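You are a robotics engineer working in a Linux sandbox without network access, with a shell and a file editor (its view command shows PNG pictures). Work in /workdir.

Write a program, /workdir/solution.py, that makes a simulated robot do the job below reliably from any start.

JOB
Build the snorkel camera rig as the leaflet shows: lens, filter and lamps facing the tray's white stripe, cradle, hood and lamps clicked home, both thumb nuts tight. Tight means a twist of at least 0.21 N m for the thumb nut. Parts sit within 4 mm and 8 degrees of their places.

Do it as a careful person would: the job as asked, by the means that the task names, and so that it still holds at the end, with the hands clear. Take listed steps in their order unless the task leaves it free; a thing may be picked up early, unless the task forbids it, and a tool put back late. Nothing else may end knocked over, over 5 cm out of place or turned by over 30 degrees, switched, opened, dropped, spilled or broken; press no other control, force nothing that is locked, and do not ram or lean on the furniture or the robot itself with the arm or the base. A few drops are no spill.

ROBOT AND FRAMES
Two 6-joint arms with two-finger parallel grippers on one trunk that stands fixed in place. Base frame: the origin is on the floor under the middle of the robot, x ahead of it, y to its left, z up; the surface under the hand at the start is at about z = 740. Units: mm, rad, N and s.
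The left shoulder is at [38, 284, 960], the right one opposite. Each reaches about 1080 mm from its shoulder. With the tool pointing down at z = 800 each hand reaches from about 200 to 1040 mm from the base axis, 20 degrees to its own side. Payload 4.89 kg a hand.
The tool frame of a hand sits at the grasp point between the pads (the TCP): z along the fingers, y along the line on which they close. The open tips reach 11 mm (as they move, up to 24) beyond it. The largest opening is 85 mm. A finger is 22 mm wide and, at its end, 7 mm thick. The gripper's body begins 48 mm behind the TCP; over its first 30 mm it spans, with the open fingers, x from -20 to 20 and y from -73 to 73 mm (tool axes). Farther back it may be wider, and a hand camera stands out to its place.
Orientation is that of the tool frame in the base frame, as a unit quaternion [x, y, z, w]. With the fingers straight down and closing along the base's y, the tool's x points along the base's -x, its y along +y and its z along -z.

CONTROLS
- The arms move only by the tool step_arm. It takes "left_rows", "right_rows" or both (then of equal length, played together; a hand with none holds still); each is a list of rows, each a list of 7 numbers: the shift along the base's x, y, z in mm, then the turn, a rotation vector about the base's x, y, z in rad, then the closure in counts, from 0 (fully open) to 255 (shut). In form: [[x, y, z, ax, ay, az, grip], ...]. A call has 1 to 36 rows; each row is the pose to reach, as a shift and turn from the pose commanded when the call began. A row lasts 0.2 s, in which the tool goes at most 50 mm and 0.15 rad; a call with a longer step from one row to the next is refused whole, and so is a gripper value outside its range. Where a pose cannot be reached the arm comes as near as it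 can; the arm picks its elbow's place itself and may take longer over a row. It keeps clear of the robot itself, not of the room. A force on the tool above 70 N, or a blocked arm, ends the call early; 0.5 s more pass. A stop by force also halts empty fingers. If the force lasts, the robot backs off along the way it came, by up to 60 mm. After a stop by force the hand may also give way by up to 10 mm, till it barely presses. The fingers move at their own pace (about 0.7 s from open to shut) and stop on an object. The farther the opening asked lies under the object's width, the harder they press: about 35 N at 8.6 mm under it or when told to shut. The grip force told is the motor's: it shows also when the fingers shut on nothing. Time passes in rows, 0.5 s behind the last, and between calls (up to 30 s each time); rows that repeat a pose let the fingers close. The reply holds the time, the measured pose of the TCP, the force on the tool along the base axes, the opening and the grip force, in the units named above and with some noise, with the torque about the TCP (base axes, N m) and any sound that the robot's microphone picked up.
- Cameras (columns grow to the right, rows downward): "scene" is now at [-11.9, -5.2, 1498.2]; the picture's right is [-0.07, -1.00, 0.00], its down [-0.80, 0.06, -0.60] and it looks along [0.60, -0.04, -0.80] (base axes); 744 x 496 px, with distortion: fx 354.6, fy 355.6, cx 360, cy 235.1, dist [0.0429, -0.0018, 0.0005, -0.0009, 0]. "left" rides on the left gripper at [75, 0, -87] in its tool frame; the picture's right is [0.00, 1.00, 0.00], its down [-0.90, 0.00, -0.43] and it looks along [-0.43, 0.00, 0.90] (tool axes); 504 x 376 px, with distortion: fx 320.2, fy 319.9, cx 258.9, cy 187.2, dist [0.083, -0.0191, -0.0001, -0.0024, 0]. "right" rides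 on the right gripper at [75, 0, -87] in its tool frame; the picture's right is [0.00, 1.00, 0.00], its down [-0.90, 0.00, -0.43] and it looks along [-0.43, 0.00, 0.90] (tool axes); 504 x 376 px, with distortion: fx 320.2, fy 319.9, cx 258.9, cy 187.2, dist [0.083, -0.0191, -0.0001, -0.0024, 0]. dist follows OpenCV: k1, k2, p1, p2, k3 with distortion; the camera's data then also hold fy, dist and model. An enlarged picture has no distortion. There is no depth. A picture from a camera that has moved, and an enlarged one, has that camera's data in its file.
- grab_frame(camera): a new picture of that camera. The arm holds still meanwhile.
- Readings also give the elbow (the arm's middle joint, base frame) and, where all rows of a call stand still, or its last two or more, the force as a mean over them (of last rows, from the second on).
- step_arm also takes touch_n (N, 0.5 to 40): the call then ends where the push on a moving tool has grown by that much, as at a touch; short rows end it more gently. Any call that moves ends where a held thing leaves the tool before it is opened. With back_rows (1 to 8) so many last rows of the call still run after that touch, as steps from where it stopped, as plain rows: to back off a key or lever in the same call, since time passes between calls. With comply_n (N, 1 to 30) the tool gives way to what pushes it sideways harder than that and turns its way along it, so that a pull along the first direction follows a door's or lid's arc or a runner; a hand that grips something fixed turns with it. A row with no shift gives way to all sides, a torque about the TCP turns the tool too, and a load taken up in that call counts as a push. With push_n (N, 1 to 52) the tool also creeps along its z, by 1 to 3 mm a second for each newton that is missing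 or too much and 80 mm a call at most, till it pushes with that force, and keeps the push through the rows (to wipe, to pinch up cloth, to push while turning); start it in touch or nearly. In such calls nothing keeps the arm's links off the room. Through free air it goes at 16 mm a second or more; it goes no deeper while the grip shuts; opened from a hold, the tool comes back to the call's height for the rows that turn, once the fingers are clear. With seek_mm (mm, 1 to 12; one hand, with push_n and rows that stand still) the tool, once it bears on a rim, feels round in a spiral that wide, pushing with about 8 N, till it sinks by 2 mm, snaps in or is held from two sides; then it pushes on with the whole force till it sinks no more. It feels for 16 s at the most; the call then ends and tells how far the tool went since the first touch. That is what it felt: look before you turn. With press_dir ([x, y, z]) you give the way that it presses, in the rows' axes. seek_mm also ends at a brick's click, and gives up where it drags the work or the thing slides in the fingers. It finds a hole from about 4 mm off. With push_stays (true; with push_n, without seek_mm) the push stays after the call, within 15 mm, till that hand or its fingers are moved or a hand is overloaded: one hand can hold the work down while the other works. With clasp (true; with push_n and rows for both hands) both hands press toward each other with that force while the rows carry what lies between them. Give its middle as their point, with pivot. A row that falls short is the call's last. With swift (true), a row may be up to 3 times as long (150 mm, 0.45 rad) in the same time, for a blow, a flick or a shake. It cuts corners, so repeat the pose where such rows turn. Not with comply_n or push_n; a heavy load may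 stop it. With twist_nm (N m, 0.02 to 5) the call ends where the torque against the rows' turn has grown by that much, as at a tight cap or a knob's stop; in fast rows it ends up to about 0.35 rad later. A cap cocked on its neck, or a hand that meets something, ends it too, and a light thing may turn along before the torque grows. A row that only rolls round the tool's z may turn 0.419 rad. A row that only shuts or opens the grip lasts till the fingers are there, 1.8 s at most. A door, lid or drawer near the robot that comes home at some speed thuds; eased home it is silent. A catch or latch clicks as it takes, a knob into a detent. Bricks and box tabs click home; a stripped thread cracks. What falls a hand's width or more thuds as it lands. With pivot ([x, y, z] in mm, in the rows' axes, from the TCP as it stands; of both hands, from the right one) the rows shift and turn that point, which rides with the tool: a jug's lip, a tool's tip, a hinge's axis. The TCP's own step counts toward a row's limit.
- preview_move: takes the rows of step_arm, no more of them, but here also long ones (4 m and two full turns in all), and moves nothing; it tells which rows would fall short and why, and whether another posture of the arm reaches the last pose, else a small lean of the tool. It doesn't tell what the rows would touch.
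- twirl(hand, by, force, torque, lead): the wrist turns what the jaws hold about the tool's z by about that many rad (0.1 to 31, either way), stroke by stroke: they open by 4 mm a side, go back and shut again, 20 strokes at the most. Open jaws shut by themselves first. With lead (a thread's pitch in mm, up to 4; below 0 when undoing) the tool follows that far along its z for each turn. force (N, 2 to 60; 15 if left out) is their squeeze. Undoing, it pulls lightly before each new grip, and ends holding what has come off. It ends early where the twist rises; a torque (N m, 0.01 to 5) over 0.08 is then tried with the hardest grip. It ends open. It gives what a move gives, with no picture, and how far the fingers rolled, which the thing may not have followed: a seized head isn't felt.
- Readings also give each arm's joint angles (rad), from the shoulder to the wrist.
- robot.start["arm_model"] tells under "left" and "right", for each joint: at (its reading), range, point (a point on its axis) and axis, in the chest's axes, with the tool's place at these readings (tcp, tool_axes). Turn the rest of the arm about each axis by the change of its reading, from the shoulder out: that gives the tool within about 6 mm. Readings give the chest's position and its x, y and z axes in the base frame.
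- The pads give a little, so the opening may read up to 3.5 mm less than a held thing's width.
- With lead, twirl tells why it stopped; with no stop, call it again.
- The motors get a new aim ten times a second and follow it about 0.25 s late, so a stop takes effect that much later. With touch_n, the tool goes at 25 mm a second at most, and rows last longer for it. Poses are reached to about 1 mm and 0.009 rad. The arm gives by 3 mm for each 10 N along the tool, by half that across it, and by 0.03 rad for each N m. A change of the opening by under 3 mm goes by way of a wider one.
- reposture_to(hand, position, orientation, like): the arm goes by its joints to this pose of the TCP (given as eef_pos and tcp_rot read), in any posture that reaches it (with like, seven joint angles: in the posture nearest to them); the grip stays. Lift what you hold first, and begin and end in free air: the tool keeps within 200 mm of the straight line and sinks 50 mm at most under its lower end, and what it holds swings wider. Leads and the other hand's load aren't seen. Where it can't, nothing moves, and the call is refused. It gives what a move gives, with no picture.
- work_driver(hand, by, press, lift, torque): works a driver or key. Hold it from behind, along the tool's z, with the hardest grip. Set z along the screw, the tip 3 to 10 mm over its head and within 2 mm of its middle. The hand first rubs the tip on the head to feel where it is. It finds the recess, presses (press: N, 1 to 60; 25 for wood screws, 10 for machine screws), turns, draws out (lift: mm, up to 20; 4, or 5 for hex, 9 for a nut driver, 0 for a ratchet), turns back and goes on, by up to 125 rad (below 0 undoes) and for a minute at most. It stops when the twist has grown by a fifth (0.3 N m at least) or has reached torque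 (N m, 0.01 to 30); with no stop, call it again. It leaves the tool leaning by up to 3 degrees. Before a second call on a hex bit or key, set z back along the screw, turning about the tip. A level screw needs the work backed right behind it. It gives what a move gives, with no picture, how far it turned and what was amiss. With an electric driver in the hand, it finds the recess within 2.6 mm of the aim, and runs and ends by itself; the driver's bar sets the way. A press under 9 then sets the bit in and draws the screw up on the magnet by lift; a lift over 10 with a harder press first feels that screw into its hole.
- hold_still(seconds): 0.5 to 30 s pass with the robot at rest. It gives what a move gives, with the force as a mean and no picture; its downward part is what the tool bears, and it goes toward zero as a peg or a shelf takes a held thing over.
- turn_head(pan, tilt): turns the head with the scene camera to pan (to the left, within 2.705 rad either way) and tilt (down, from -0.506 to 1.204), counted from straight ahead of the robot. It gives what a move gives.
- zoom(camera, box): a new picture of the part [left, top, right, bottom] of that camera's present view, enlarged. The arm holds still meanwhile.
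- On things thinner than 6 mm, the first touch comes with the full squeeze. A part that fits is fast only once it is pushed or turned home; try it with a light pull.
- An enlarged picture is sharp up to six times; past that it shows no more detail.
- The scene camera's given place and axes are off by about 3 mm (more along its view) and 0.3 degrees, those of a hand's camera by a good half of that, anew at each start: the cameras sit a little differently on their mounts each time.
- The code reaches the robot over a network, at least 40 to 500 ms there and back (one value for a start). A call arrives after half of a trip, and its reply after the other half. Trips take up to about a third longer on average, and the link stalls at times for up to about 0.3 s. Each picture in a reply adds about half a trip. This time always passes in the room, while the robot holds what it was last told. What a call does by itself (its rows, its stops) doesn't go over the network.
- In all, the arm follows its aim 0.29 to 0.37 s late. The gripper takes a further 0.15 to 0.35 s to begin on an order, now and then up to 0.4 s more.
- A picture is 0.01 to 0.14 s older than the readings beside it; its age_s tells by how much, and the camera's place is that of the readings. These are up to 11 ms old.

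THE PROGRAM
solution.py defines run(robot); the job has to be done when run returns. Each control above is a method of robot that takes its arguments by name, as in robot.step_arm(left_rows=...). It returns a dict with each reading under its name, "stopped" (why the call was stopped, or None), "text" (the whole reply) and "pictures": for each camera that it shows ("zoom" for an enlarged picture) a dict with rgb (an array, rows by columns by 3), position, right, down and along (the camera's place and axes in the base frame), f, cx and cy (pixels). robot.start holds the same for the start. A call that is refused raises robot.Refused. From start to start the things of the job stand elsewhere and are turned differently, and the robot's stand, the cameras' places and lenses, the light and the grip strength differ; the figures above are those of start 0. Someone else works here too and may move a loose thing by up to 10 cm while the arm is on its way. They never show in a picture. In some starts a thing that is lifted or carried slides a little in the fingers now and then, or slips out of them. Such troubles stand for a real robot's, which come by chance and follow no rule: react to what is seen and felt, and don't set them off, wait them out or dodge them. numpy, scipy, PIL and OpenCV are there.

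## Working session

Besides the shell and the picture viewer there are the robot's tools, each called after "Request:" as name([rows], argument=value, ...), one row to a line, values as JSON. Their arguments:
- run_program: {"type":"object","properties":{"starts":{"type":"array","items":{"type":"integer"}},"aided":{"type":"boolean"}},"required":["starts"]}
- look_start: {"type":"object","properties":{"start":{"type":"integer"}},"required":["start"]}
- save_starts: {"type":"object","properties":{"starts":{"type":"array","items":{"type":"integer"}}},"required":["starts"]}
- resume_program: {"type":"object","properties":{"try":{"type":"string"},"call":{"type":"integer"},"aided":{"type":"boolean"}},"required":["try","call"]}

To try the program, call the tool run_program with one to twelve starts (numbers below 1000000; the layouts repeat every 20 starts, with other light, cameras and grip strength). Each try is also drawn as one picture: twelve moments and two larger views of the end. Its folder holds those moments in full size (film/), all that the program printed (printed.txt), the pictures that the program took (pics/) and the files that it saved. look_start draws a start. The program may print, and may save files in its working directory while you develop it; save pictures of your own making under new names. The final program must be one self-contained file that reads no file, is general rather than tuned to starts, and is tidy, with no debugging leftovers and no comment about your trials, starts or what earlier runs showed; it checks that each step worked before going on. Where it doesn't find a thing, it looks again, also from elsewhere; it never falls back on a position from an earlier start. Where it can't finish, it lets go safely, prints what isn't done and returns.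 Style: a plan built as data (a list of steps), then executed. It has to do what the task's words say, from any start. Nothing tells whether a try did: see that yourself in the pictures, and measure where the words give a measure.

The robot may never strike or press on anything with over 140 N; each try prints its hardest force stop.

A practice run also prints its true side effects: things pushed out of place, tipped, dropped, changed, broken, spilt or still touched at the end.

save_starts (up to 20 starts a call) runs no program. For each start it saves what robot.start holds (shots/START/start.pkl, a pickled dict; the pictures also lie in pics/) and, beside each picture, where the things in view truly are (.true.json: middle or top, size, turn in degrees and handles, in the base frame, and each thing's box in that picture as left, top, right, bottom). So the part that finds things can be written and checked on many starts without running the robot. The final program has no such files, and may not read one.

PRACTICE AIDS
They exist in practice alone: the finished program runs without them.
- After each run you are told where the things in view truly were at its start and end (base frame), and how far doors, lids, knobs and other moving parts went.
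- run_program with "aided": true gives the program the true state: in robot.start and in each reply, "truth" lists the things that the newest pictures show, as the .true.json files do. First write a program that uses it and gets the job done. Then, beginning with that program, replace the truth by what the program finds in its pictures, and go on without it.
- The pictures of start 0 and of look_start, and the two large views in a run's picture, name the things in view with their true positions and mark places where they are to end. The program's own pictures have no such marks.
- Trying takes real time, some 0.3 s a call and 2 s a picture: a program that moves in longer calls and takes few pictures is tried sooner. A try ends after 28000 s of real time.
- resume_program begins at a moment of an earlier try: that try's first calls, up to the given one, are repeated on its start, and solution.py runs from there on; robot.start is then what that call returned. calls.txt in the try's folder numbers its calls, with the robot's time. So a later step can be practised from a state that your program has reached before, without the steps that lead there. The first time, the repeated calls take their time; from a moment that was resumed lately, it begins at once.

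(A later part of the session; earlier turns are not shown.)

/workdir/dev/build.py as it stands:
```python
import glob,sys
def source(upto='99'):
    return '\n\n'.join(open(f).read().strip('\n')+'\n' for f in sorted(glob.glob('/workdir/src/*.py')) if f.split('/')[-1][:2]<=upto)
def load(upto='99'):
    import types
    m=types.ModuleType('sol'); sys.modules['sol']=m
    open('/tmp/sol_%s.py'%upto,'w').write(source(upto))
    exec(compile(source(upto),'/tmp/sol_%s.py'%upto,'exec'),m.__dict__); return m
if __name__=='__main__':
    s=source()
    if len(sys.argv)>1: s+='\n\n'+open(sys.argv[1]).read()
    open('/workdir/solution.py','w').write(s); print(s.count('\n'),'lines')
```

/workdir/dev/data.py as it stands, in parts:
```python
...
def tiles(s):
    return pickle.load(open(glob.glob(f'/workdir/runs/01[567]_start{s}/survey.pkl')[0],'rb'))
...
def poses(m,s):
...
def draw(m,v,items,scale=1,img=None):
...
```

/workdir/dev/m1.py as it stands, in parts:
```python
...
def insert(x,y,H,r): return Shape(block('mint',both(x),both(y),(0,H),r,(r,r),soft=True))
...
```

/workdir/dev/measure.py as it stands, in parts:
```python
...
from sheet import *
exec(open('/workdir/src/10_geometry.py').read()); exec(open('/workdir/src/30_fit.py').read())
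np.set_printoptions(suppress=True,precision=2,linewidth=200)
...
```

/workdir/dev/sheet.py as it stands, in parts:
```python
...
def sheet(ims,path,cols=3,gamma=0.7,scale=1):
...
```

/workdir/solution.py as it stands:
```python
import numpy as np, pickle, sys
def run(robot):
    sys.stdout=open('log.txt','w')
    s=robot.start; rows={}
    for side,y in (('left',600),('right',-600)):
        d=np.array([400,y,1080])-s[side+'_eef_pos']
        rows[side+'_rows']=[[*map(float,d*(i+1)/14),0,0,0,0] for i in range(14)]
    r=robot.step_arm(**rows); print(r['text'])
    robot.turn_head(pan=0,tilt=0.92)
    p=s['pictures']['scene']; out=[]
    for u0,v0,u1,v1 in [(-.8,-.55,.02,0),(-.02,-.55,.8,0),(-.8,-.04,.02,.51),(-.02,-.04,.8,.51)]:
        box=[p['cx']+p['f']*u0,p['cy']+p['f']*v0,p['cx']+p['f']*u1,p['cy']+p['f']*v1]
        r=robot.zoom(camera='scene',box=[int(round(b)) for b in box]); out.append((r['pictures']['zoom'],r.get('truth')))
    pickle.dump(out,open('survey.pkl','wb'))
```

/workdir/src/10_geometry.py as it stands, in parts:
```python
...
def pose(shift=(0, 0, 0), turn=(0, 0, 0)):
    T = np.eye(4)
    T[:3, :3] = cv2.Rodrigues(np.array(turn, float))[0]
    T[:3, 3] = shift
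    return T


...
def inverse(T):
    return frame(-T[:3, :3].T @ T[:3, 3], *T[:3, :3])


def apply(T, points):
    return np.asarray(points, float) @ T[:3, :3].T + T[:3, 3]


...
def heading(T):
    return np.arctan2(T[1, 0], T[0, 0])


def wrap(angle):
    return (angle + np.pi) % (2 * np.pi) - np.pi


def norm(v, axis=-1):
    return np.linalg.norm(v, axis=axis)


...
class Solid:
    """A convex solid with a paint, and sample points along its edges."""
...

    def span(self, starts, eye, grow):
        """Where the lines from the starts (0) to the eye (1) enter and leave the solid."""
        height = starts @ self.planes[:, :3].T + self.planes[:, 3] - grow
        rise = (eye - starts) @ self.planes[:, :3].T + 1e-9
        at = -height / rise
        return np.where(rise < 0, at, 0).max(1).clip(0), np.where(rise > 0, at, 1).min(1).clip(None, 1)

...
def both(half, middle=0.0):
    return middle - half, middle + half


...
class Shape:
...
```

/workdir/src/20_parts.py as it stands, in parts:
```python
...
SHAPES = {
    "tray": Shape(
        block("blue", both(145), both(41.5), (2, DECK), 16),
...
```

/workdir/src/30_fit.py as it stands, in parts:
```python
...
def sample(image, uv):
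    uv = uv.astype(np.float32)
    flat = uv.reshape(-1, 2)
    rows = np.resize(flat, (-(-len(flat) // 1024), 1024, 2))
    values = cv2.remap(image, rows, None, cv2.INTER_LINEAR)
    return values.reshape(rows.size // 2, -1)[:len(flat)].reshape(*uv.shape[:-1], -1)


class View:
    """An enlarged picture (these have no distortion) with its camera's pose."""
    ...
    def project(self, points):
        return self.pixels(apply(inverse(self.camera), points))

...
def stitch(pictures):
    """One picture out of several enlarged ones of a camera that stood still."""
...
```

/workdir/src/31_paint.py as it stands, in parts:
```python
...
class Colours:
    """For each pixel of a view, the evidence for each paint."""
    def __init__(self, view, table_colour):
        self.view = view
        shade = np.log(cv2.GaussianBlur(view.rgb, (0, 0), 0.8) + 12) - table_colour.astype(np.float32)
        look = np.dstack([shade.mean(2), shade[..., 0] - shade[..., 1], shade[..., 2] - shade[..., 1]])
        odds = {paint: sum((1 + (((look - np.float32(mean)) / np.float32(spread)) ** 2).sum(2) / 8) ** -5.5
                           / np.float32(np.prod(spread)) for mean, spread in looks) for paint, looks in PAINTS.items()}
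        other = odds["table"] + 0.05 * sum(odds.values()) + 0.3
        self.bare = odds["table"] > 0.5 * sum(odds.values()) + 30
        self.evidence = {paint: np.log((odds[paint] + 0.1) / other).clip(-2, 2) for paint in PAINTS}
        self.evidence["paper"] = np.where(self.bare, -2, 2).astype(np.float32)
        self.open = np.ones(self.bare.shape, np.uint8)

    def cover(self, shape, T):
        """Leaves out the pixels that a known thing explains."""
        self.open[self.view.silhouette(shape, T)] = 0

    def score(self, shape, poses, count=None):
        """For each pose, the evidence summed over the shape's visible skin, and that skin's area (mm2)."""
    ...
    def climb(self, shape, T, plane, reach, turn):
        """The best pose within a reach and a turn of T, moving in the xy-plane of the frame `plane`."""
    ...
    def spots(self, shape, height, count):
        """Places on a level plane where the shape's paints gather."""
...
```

```bash
cd /workdir && python3 - <<'EOF'
s=open('src/31_paint.py').read()
s=s.replace('''np.where(self.bare, -2, 2).astype(np.float32)''','''np.maximum(self.evidence["steel"], 0) - 2 * self.bare''')
open('src/31_paint.py','w').write(s)
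s=open('src/20_parts.py').read()
s=s.replace('''    "tray": Shape(''','''    "leaflet": Shape(
        Solid(np.array([(x, y + back, z) for x in both(210) for y, z in ((-98, 6), (50.5, 263)) for back in (0, 4)]), "paper"),
        Solid(np.array([(x, y, z) for x in both(150) for y, z in ((-92, 0), (100, 0), (40, 220))]), "dark")),
    "tray": Shape(''')
open('src/20_parts.py','w').write(s)
s=open('src/10_geometry.py').read()
s=s.replace('''    def span(self''','''    def moved(self, T):
        return Solid(apply(T, self.corners), self.paint, self.hollow)

    def span(self''')
open('src/10_geometry.py','w').write(s)
EOF
cat > dev/p4.py <<'EOF'
import sys,time; sys.path.insert(0,'dev')
from data import *; from sheet import *; import build,cv2
m=build.load('31'); M=pickle.load(open('dev/scene_mounts.pkl','rb'))
SH=dict(m.SHAPES)
SH['stand']=m.Shape(*SH['stand'].solids,*[s.moved(m.pose([0,-23,6])) for s in SH['filter'].solids],*[s.moved(m.pose([0,15.8,6])) for s in SH['insert'].solids])
ims=[]
for s in eval(sys.argv[1]):
    t0=time.time()
    v=m.View(m.stitch([p for p,_ in tiles(s)]),m.pose(M[s][:3],M[s][3:])); P=poses(m,s)
    lg=np.log(v.rgb+12); g=np.mgrid[450:800:10,-450:450:10].reshape(2,-1).T
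    med=np.median(m.sample(lg,v.project(np.c_[g,np.full(len(g),740)])),0); c=m.Colours(v,med)
    n,l,st,_=cv2.connectedComponentsWithStats(cv2.erode(c.bare.astype(np.uint8),np.ones((5,5)))); L=np.argwhere(l==1+st[1:,4].argmax())[:,::-1]
    c.open[:]=0; cv2.fillConvexPoly(c.open,cv2.convexHull(L.astype(np.int32)),1)
    got=[]; line=''
    for k in 'leaflet tray bar stand hood cradle camera lamp lamp float float weight weight grip grip nut nut'.split():
        sh=SH[k]; R=[]
        for p in c.spots(sh,740+sh.middle[2],4):
            T=m.pose([*p[:2],740]); T=c.climb(sh,T,T,max(12,.6*sh.radius),0 if k in('float','weight','grip','nut') else np.pi)
            sc,ar=c.score(sh,T[None]); R.append((sc[0],ar[0],T))
        R.sort(key=lambda r:-r[0]); sc,ar,T=R[0]
        x,found=m.fit(lambda x:[(v,sh,m.inverse(v.camera)@T@m.pose([x[0],x[1],0],[0,0,x[2]]))],[4,4,.1],spreads=(3,2,1.2,.7))
        T=T@m.pose([x[0],x[1],0],[0,0,x[2]])
        c.cover(sh,T); got.append((sh,T)); v.blockers.append((sh,T))
        e=min([(m.norm(B[:2,3]-T[:2,3]),np.degrees(m.wrap(m.heading(B)-m.heading(T)))) for a,B in P if a==k] or [(0,0)])
        line+=' %s %.1f/%.1f'%(k[:3],sc/ar,found)+('' if e[0]<2 else ' D%.0f'%e[0])+('' if abs(e[1])<4 or k in('float','weight','grip','nut','bar') else ' A%.0f'%e[1])
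    print(s,line,'%.0fs'%(time.time()-t0),flush=True)
    ims.append(draw(m,v,got)[:700,200:1250])
sheet(ims[:4],'pics/a.png',cols=2,gamma=1,scale=0.8)
EOF
export OMP_NUM_THREADS=1 OPENBLAS_NUM_THREADS=1; (python3 dev/p4.py "range(10,20)" > /tmp/b.txt &  sleep 5; python3 dev/p4.py "range(10)"; wait; cat /tmp/b.txt)
```

```text
0  lea 1.4/0.6 tra 1.4/0.8 bar 1.8/0.8 sta 1.8/0.7 hoo 1.6/0.6 cra 1.6/0.6 A-180 cam 1.5/0.3 D910 A-158 lam 1.7/0.7 lam 1.4/0.4 D474 A7 flo 1.9/0.8 flo 1.9/0.7 wei 1.9/0.8 wei 1.8/0.8 gri 1.8/0.8 gri 1.7/0.8 nut 1.8/0.2 D641 nut 1.4/0.7 10s
1  lea 1.4/0.5 tra 1.7/0.8 bar 1.6/0.8 sta 1.8/0.7 hoo 1.7/0.5 cra 1.8/0.6 A180 cam 1.3/0.4 D528 A138 lam 1.7/0.7 D715 A-92 lam 1.6/0.7 flo 1.9/0.8 flo 1.9/0.8 wei 1.8/0.8 wei 1.6/0.7 gri 1.8/0.7 gri 1.7/0.7 nut 1.3/0.7 nut 1.2/0.7 5s
2  lea 1.2/0.5 tra 1.2/0.6 A-180 bar 1.7/0.8 D15 sta 1.5/0.7 hoo 1.8/0.6 cra 1.7/0.7 cam 1.3/0.3 D548 A-122 lam 1.8/0.7 D651 A-153 lam 1.6/0.7 flo 1.9/0.8 flo 1.9/0.8 wei 1.9/0.8 wei 1.9/0.8 gri 1.8/0.8 gri 1.9/0.8 nut 1.7/0.2 D267 nut 1.2/0.7 6s
3  lea 1.0/0.1 tra 0.0/0.1 D475 A-118 bar 1.8/0.9 sta 1.7/0.8 hoo 1.4/0.6 cra 1.7/0.6 A180 cam 1.0/0.8 lam 1.6/0.8 lam 1.3/0.4 D732 A-50 flo 1.9/0.8 flo 1.8/0.8 wei 1.8/0.8 wei 0.2/0.6 gri 1.8/0.8 gri 1.9/0.8 nut 1.9/0.3 D452 nut 1.7/0.4 D408 5s
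4  lea 0.8/0.1 tra 1.0/0.6 A180 bar 1.7/0.7 D15 sta 1.5/0.8 hoo 1.8/0.6 cra 1.4/0.7 cam 1.3/0.8 lam 1.6/0.8 lam 1.4/0.8 D657 A-63 flo 1.9/0.8 flo 1.9/0.8 wei 1.8/0.8 wei 1.8/0.8 gri 1.8/0.8 gri -0.6/0.5 D10 nut 1.9/0.4 D605 nut 1.8/0.4 D267 4s
5  lea 1.1/0.3 tra 1.2/0.4 D4 A178 bar 1.8/0.8 sta 1.9/0.7 hoo 1.5/0.6 cra 1.7/0.7 cam 1.2/0.7 lam 1.7/0.8 lam 1.7/0.7 D416 A-64 flo 1.9/0.7 flo 1.9/0.7 wei 1.8/0.8 wei 1.8/0.8 gri 1.9/0.8 gri 1.9/0.8 nut 1.8/0.2 D290 nut 1.7/0.5 D180 5s
6  lea 0.5/0.3 tra 1.1/0.8 bar 1.2/0.2 D623 sta 1.8/0.7 hoo 1.6/0.5 cra 1.6/0.7 cam 1.2/0.7 lam 1.5/0.4 A-102 lam 0.8/0.5 D746 A-115 flo 1.9/0.8 flo 1.9/0.7 wei 1.9/0.8 wei 1.8/0.7 gri 1.7/0.8 gri 1.7/0.7 nut 1.2/0.7 nut 1.2/0.7 5s
7  lea 0.6/0.3 tra 1.6/0.8 bar 1.2/0.2 D637 sta 1.6/0.8 hoo 1.7/0.5 cra 1.4/0.6 cam 1.2/0.8 lam 1.7/0.7 lam 1.4/0.7 D600 A-97 flo 1.9/0.8 flo 1.9/0.7 wei 1.9/0.8 wei 1.8/0.7 gri 1.8/0.8 gri 1.7/0.8 nut 1.2/0.6 nut 1.1/0.7 4s
8  lea 1.4/0.4 tra 1.2/0.6 A180 bar 1.3/0.6 D25 sta 1.7/0.7 hoo 1.7/0.6 cra 1.5/0.6 cam 1.1/0.7 lam 1.6/0.5 D639 A-90 lam 1.5/0.6 flo 1.9/0.8 flo 1.9/0.7 wei 1.8/0.8 wei 1.8/0.8 gri 1.7/0.7 gri 1.7/0.7 nut 1.4/0.2 D766 nut 1.1/0.7 4s
9  lea 1.2/0.2 tra 1.7/0.8 bar 1.8/0.8 sta 1.5/0.8 hoo 1.7/0.6 cra 1.8/0.7 A180 cam 1.2/0.7 lam 1.3/0.4 A-101 lam 1.3/0.4 D554 A-179 flo 1.9/0.8 flo 1.9/0.8 wei 1.8/0.8 wei 1.8/0.8 gri 1.9/0.8 gri 1.8/0.8 nut 2.0/0.3 D252 nut 1.9/0.3 D281 4s
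10  lea 0.8/0.2 tra 1.4/0.8 bar 1.7/0.8 sta 1.7/0.8 hoo 1.7/0.6 cra 1.1/0.6 D11 A-180 cam 1.0/0.8 lam 1.5/0.4 D5 A-87 lam 1.5/0.4 D618 A-114 flo 1.9/0.7 flo 1.9/0.8 wei 1.8/0.7 wei 1.8/0.8 gri 1.8/0.8 gri 1.8/0.8 nut 1.9/0.4 D492 nut 1.6/0.5 D307 9s
11  lea 1.2/0.3 tra 1.4/0.8 bar 1.5/0.7 D14 sta 1.7/0.8 hoo 1.6/0.6 cra 1.6/0.7 cam 1.1/0.7 lam 1.5/0.3 D587 A-84 lam 1.3/0.3 A-106 flo 1.9/0.8 flo 1.9/0.7 wei 1.8/0.8 wei 1.7/0.7 gri 1.7/0.8 gri 1.7/0.7 nut 1.0/0.7 nut 1.2/0.2 D356 5s
12  lea 0.9/0.1 tra 1.1/0.7 A-180 bar 1.7/0.7 sta 1.7/0.8 hoo 1.8/0.6 cra 1.7/0.7 cam 1.3/0.7 lam 1.3/0.3 D5 A106 lam 1.0/0.6 D659 A89 flo 1.9/0.7 flo 1.8/0.7 wei 1.8/0.8 wei 1.8/0.8 gri 1.7/0.8 gri 1.8/0.8 nut 2.0/0.2 D483 nut 2.0/0.3 D378 5s
13  lea 1.3/0.4 tra 1.4/0.8 bar 1.8/0.8 sta 1.8/0.7 hoo 1.9/0.6 cra 1.6/0.7 cam 0.9/0.8 lam 1.3/0.4 D3 A-90 lam 1.1/0.7 D735 A155 flo 1.9/0.8 flo 1.6/0.7 wei 1.9/0.8 wei 1.8/0.8 gri 1.8/0.8 gri 1.9/0.8 nut 1.3/0.7 nut 1.2/0.7 5s
14  lea 1.4/0.6 tra 1.1/0.7 A-180 bar 1.7/0.8 sta 1.7/0.7 hoo 1.8/0.6 cra 1.5/0.7 cam 0.9/0.8 lam 1.7/0.8 D502 A122 lam 1.1/0.6 A-177 flo 1.9/0.8 flo 1.9/0.7 wei 1.9/0.8 wei 1.8/0.7 gri 1.8/0.8 gri 1.8/0.8 nut 1.2/0.7 nut 1.0/0.7 5s
15  lea 1.4/0.7 tra 1.7/0.8 bar 1.8/0.8 sta 1.5/0.8 hoo 1.8/0.6 cra 1.7/0.7 A-179 cam 1.5/0.4 D931 A-36 lam 1.6/0.5 A-179 lam 1.6/0.6 D569 A137 flo 1.9/0.8 flo 1.2/0.7 wei 1.9/0.8 wei 1.8/0.8 gri 1.7/0.8 gri 1.4/0.8 nut 1.9/0.3 D803 nut 1.3/0.7 6s
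16  lea 1.3/0.3 tra 1.1/0.3 D42 A-179 bar 2.0/0.6 D88 sta 1.6/0.8 hoo 1.2/0.4 A180 cra 1.5/0.7 cam 1.1/0.3 D769 A65 lam 1.7/0.7 lam 1.3/0.6 D609 A-19 flo 1.9/0.8 flo 1.9/0.7 wei 1.9/0.8 wei 1.7/0.7 gri 1.8/0.7 gri 1.6/0.7 nut 1.3/0.7 nut 1.3/0.6 4s
17  lea 0.3/0.2 tra 1.7/0.8 bar 1.8/0.8 sta 1.6/0.7 hoo 1.9/0.6 cra 1.7/0.7 A180 cam 1.1/0.8 lam 1.7/0.8 lam 1.2/0.7 flo 1.9/0.7 flo 1.1/0.8 wei 1.9/0.8 wei 1.9/0.8 gri 1.8/0.8 gri 1.9/0.8 nut 1.4/0.2 D782 nut 1.1/0.7 5s
18  lea 1.4/0.7 tra 1.7/0.8 bar 1.8/0.8 sta 1.7/0.8 hoo 1.8/0.6 cra 1.6/0.7 cam 1.5/0.4 D821 A128 lam 1.7/0.8 lam 1.3/0.8 D840 A-130 flo 1.9/0.8 flo 1.9/0.8 wei 1.8/0.8 wei 1.8/0.7 gri 1.8/0.8 gri 1.8/0.8 nut 1.8/0.2 D636 nut 1.4/0.7 5s
19  lea 0.4/0.2 tra 1.2/0.8 bar 1.9/0.8 sta 1.8/0.7 hoo 1.5/0.6 cra 1.5/0.7 cam 1.0/0.8 lam 1.7/0.8 D476 A55 lam 1.7/0.4 D4 A91 flo 1.9/0.7 flo 1.7/0.7 wei 1.9/0.8 wei 1.8/0.8 gri 1.8/0.8 gri 1.7/0.7 nut 1.3/0.6 nut 1.1/0.7 4s
```

View /workdir/pics/a.png

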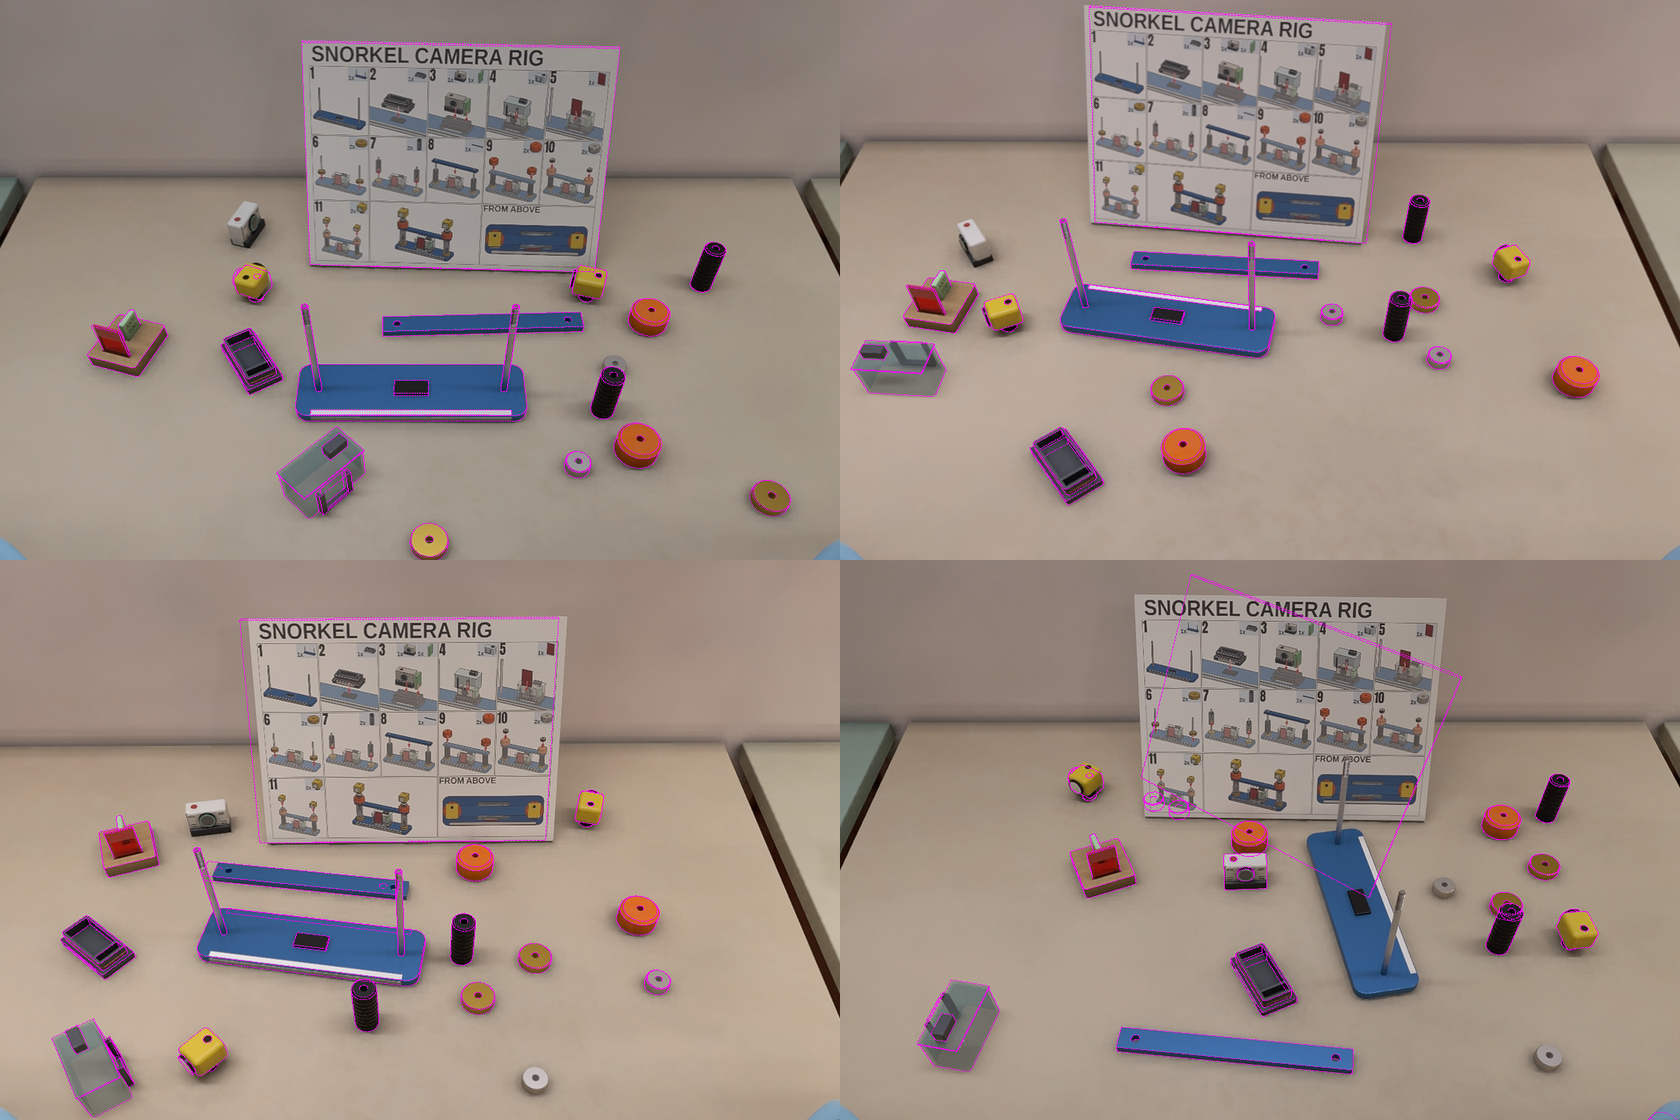

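```bash
cd /workdir
python3 - <<'EOF'
import pickle,numpy as np
for s in (0,19):
  d=pickle.load(open(f'shots/{s}/start.pkl','rb'))
  for side in ('left','right'):
    a=d['arm_model'][side]; print(side,a['at'],a['point'],a['axis'],a['tcp'],d[side+'_elbow'],a['range'][5:])
EOF
grep -a "angles\|elbow\|eef\|allow" runs/015_start0/log.txt
```

```text
left [0.15708, 0.26267, 0.0, 1.63485, 1.89752, 1.5708, 0.15743] [[60.0, 420.0, 0.0], [38.4, 283.7, 0.0], [38.4, 283.7, 0.0], [167.9, 395.8, 410.4], [534.6, 337.8, 284.7], [514.7, 212.3, 284.7], [613.5, 196.7, 184.7]] [[0.0, 0.0, -1.0], [0.1564, 0.9877, 0.0], [0.0, 0.0, 0.0], [0.1564, 0.9877, 0.0], [-0.1564, -0.9877, 0.0], [0.9877, -0.1564, 0.0], [0.0, 0.0001, 1.0]] [613.5, 196.7, 42.6] [168.2, 396.2, 1367.2] [[-2.96706, 2.96706], [-3.05433, 3.05433]]
right [-0.03142, 0.39654, 0.0, 1.44042, 1.83713, 1.57097, -0.03194] [[60.0, -420.0, 0.0], [64.4, -282.1, 0.0], [64.4, -282.1, 0.0], [224.3, -418.2, 392.0], [602.3, -430.1, 288.9], [606.3, -303.1, 288.9], [706.2, -306.3, 188.9]] [[0.0, 0.0, 1.0], [0.0315, 0.9995, 0.0], [0.0, 0.0, 0.0], [0.0315, 0.9995, 0.0], [-0.0315, -0.9995, 0.0], [-0.9995, 0.0315, -0.0001], [0.0001, -0.0002, -1.0]] [706.2, -306.3, 46.9] [222.8, -417.7, 1351.6] [[-2.96706, 2.96706], [-3.05433, 3.05433]]
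left [-0.14032, -0.03648, 0.0, 1.87588, 1.8394, 1.5708, -0.14032] [[60.0, 420.0, 0.0], [79.3, 283.4, 0.0], [79.3, 283.4, 0.0], [45.7, 410.9, 424.7], [419.9, 463.7, 320.7], [437.6, 338.0, 320.7], [536.7, 352.0, 220.7]] [[0.0, 0.0, -1.0], [-0.1398, 0.9902, 0.0], [0.0, 0.0, 0.0], [-0.1398, 0.9902, 0.0], [0.1398, -0.9902, 0.0], [0.9902, 0.1398, 0.0001], [-0.0001, 0.0, 1.0]] [536.7, 352.0, 78.7] [45.9, 411.6, 1384.2] [[-2.96706, 2.96706], [-3.05433, 3.05433]]
right [0.21363, 0.23038, 0.0, 1.57795, 1.80851, 1.5708, 0.21345] [[60.0, -420.0, 0.0], [30.8, -285.1, 0.0], [30.8, -285.1, 0.0], [153.4, -392.6, 413.8], [525.7, -311.8, 321.5], [498.8, -187.7, 321.5], [596.5, -166.5, 221.5]] [[0.0, 0.0, 1.0], [-0.2119, 0.9773, 0.0], [0.0, 0.0, 0.0], [-0.2119, 0.9773, 0.0], [0.2119, -0.9773, 0.0], [-0.9773, -0.2119, -0.0001], [0.0001, 0.0001, -1.0]] [596.5, -166.5, 79.5] [149.6, -392.0, 1374.0] [[-2.96706, 2.96706], [-3.05433, 3.05433]]
left_eef_pos: [397.9, 600.6, 1080.8]
left_joint angles: [-0.85, -0.314, 0.0, 1.99, 1.676, 1.567, -0.85]
left_elbow: [-15.9, 319.2, 1367.0]
right_eef_pos: [399.2, -599.8, 1081.4]
right_joint angles: [-0.845, -0.311, 0.0, 1.988, 1.677, 1.567, -0.846]
right_elbow: [-21.9, -322.6, 1363.2]
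left joints allow a turn about the tool's z of: [2.094, -3.84]
right joints allow a turn about the tool's z of: [3.84, -2.094]
```

```bash
cd /workdir; ls -la . src dev runs
```

```text
.:
total 40
drwxr-xr-x  8 agent agent 4096 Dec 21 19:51 .
drwxr-xr-x 22 root  root  4096 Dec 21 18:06 ..
drwxr-xr-x  2 agent agent 4096 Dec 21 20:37 dev
drwxr-xr-x  2 agent agent 4096 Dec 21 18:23 pics
drwxr-xr-x 35 agent agent 4096 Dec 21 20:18 runs
drwxr-xr-x 22 agent agent 4096 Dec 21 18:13 shots
-rw-r--r--  1 agent agent  764 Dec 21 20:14 solution.py
drwxr-xr-x  2 agent agent 4096 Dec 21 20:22 src
drwxr-xr-x  3 agent agent 4096 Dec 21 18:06 start0

dev:
total 88
drwxr-xr-x 2 agent agent 4096 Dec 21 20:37 .
drwxr-xr-x 8 agent agent 4096 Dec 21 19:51 ..
-rw-r--r-- 1 agent agent 1624 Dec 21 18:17 base0.py
-rw-r--r-- 1 agent agent  576 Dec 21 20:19 build.py
-rw-r--r-- 1 agent agent 1696 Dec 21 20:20 data.py
-rw-r--r-- 1 agent agent 3253 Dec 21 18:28 m1.py
-rw-r--r-- 1 agent agent  712 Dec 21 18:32 m2.py
-rw-r--r-- 1 agent agent 1585 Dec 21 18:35 m3.py
-rw-r--r-- 1 agent agent 1106 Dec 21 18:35 m4.py
-rw-r--r-- 1 agent agent 2416 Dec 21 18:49 m5.py
-rw-r--r-- 1 agent agent 3029 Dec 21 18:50 m6.py
-rw-r--r-- 1 agent agent 3042 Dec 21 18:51 m7.py
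-rw-r--r-- 1 agent agent 3771 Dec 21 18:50 measure.py
-rw-r--r-- 1 agent agent    0 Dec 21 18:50 measure_fix.py
-rw-r--r-- 1 agent agent 3797 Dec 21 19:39 mech.py
-rw-r--r-- 1 agent agent  228 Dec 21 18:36 mountL0.pkl
-rw-r--r-- 1 agent agent 1631 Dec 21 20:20 p1.py
-rw-r--r-- 1 agent agent  582 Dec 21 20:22 p2.py
-rw-r--r-- 1 agent agent 1429 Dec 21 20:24 p3.py
-rw-r--r-- 1 agent agent 2018 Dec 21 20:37 p4.py
-rw-r--r-- 1 agent agent  507 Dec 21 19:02 pics.py
-rw-r--r-- 1 agent agent 1722 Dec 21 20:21 scene_mounts.pkl
-rw-r--r-- 1 agent agent  503 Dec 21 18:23 sheet.py

runs:
total 140
drwxr-xr-x 35 agent agent 4096 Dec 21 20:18 .
drwxr-xr-x  8 agent agent 4096 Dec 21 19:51 ..
drwxr-xr-x  4 agent agent 4096 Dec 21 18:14 002_start0
drwxr-xr-x  4 agent agent 4096 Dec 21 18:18 003_start0
drwxr-xr-x  4 agent agent 4096 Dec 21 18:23 004_start0
drwxr-xr-x  4 agent agent 4096 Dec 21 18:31 005_start0
drwxr-xr-x  4 agent agent 4096 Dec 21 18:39 006_start0
drwxr-xr-x  4 agent agent 4096 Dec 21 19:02 007_start0
drwxr-xr-x  4 agent agent 4096 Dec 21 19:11 008_start0
drwxr-xr-x  4 agent agent 4096 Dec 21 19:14 009_start0
drwxr-xr-x  4 agent agent 4096 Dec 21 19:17 010_start0
drwxr-xr-x  4 agent agent 4096 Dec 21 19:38 011_start0
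drwxr-xr-x  4 agent agent 4096 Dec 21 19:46 012_start0
drwxr-xr-x  4 agent agent 4096 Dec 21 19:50 013_start0
drwxr-xr-x  4 agent agent 4096 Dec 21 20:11 014_start0
drwxr-xr-x  4 agent agent 4096 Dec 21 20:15 015_start0
drwxr-xr-x  4 agent agent 4096 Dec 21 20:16 015_start1
drwxr-xr-x  4 agent agent 4096 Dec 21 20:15 015_start2
drwxr-xr-x  4 agent agent 4096 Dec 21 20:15 015_start3
drwxr-xr-x  4 agent agent 4096 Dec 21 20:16 015_start4
drwxr-xr-x  4 agent agent 4096 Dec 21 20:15 015_start5
drwxr-xr-x  4 agent agent 4096 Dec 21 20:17 016_start10
drwxr-xr-x  4 agent agent 4096 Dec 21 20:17 016_start11
drwxr-xr-x  4 agent agent 4096 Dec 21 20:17 016_start12
drwxr-xr-x  4 agent agent 4096 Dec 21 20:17 016_start13
drwxr-xr-x  4 agent agent 4096 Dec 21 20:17 016_start6
drwxr-xr-x  4 agent agent 4096 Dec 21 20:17 016_start7
drwxr-xr-x  4 agent agent 4096 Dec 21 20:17 016_start8
drwxr-xr-x  4 agent agent 4096 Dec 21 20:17 016_start9
drwxr-xr-x  4 agent agent 4096 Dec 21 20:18 017_start14
drwxr-xr-x  4 agent agent 4096 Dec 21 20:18 017_start15
drwxr-xr-x  4 agent agent 4096 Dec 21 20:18 017_start16
drwxr-xr-x  4 agent agent 4096 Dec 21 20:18 017_start17
drwxr-xr-x  4 agent agent 4096 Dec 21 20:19 017_start18
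drwxr-xr-x  4 agent agent 4096 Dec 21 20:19 017_start19

src:
total 44
drwxr-xr-x 2 agent agent 4096 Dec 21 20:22 .
drwxr-xr-x 8 agent agent 4096 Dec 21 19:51 ..
-rw-r--r-- 1 agent agent 8332 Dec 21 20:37 10_geometry.py
-rw-r--r-- 1 agent agent 3028 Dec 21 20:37 20_parts.py
-rw-r--r-- 1 agent agent 1096 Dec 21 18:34 21_gripper.py
-rw-r--r-- 1 agent agent 7766 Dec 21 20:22 30_fit.py
-rw-r--r-- 1 agent agent 5781 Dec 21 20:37 31_paint.py
```

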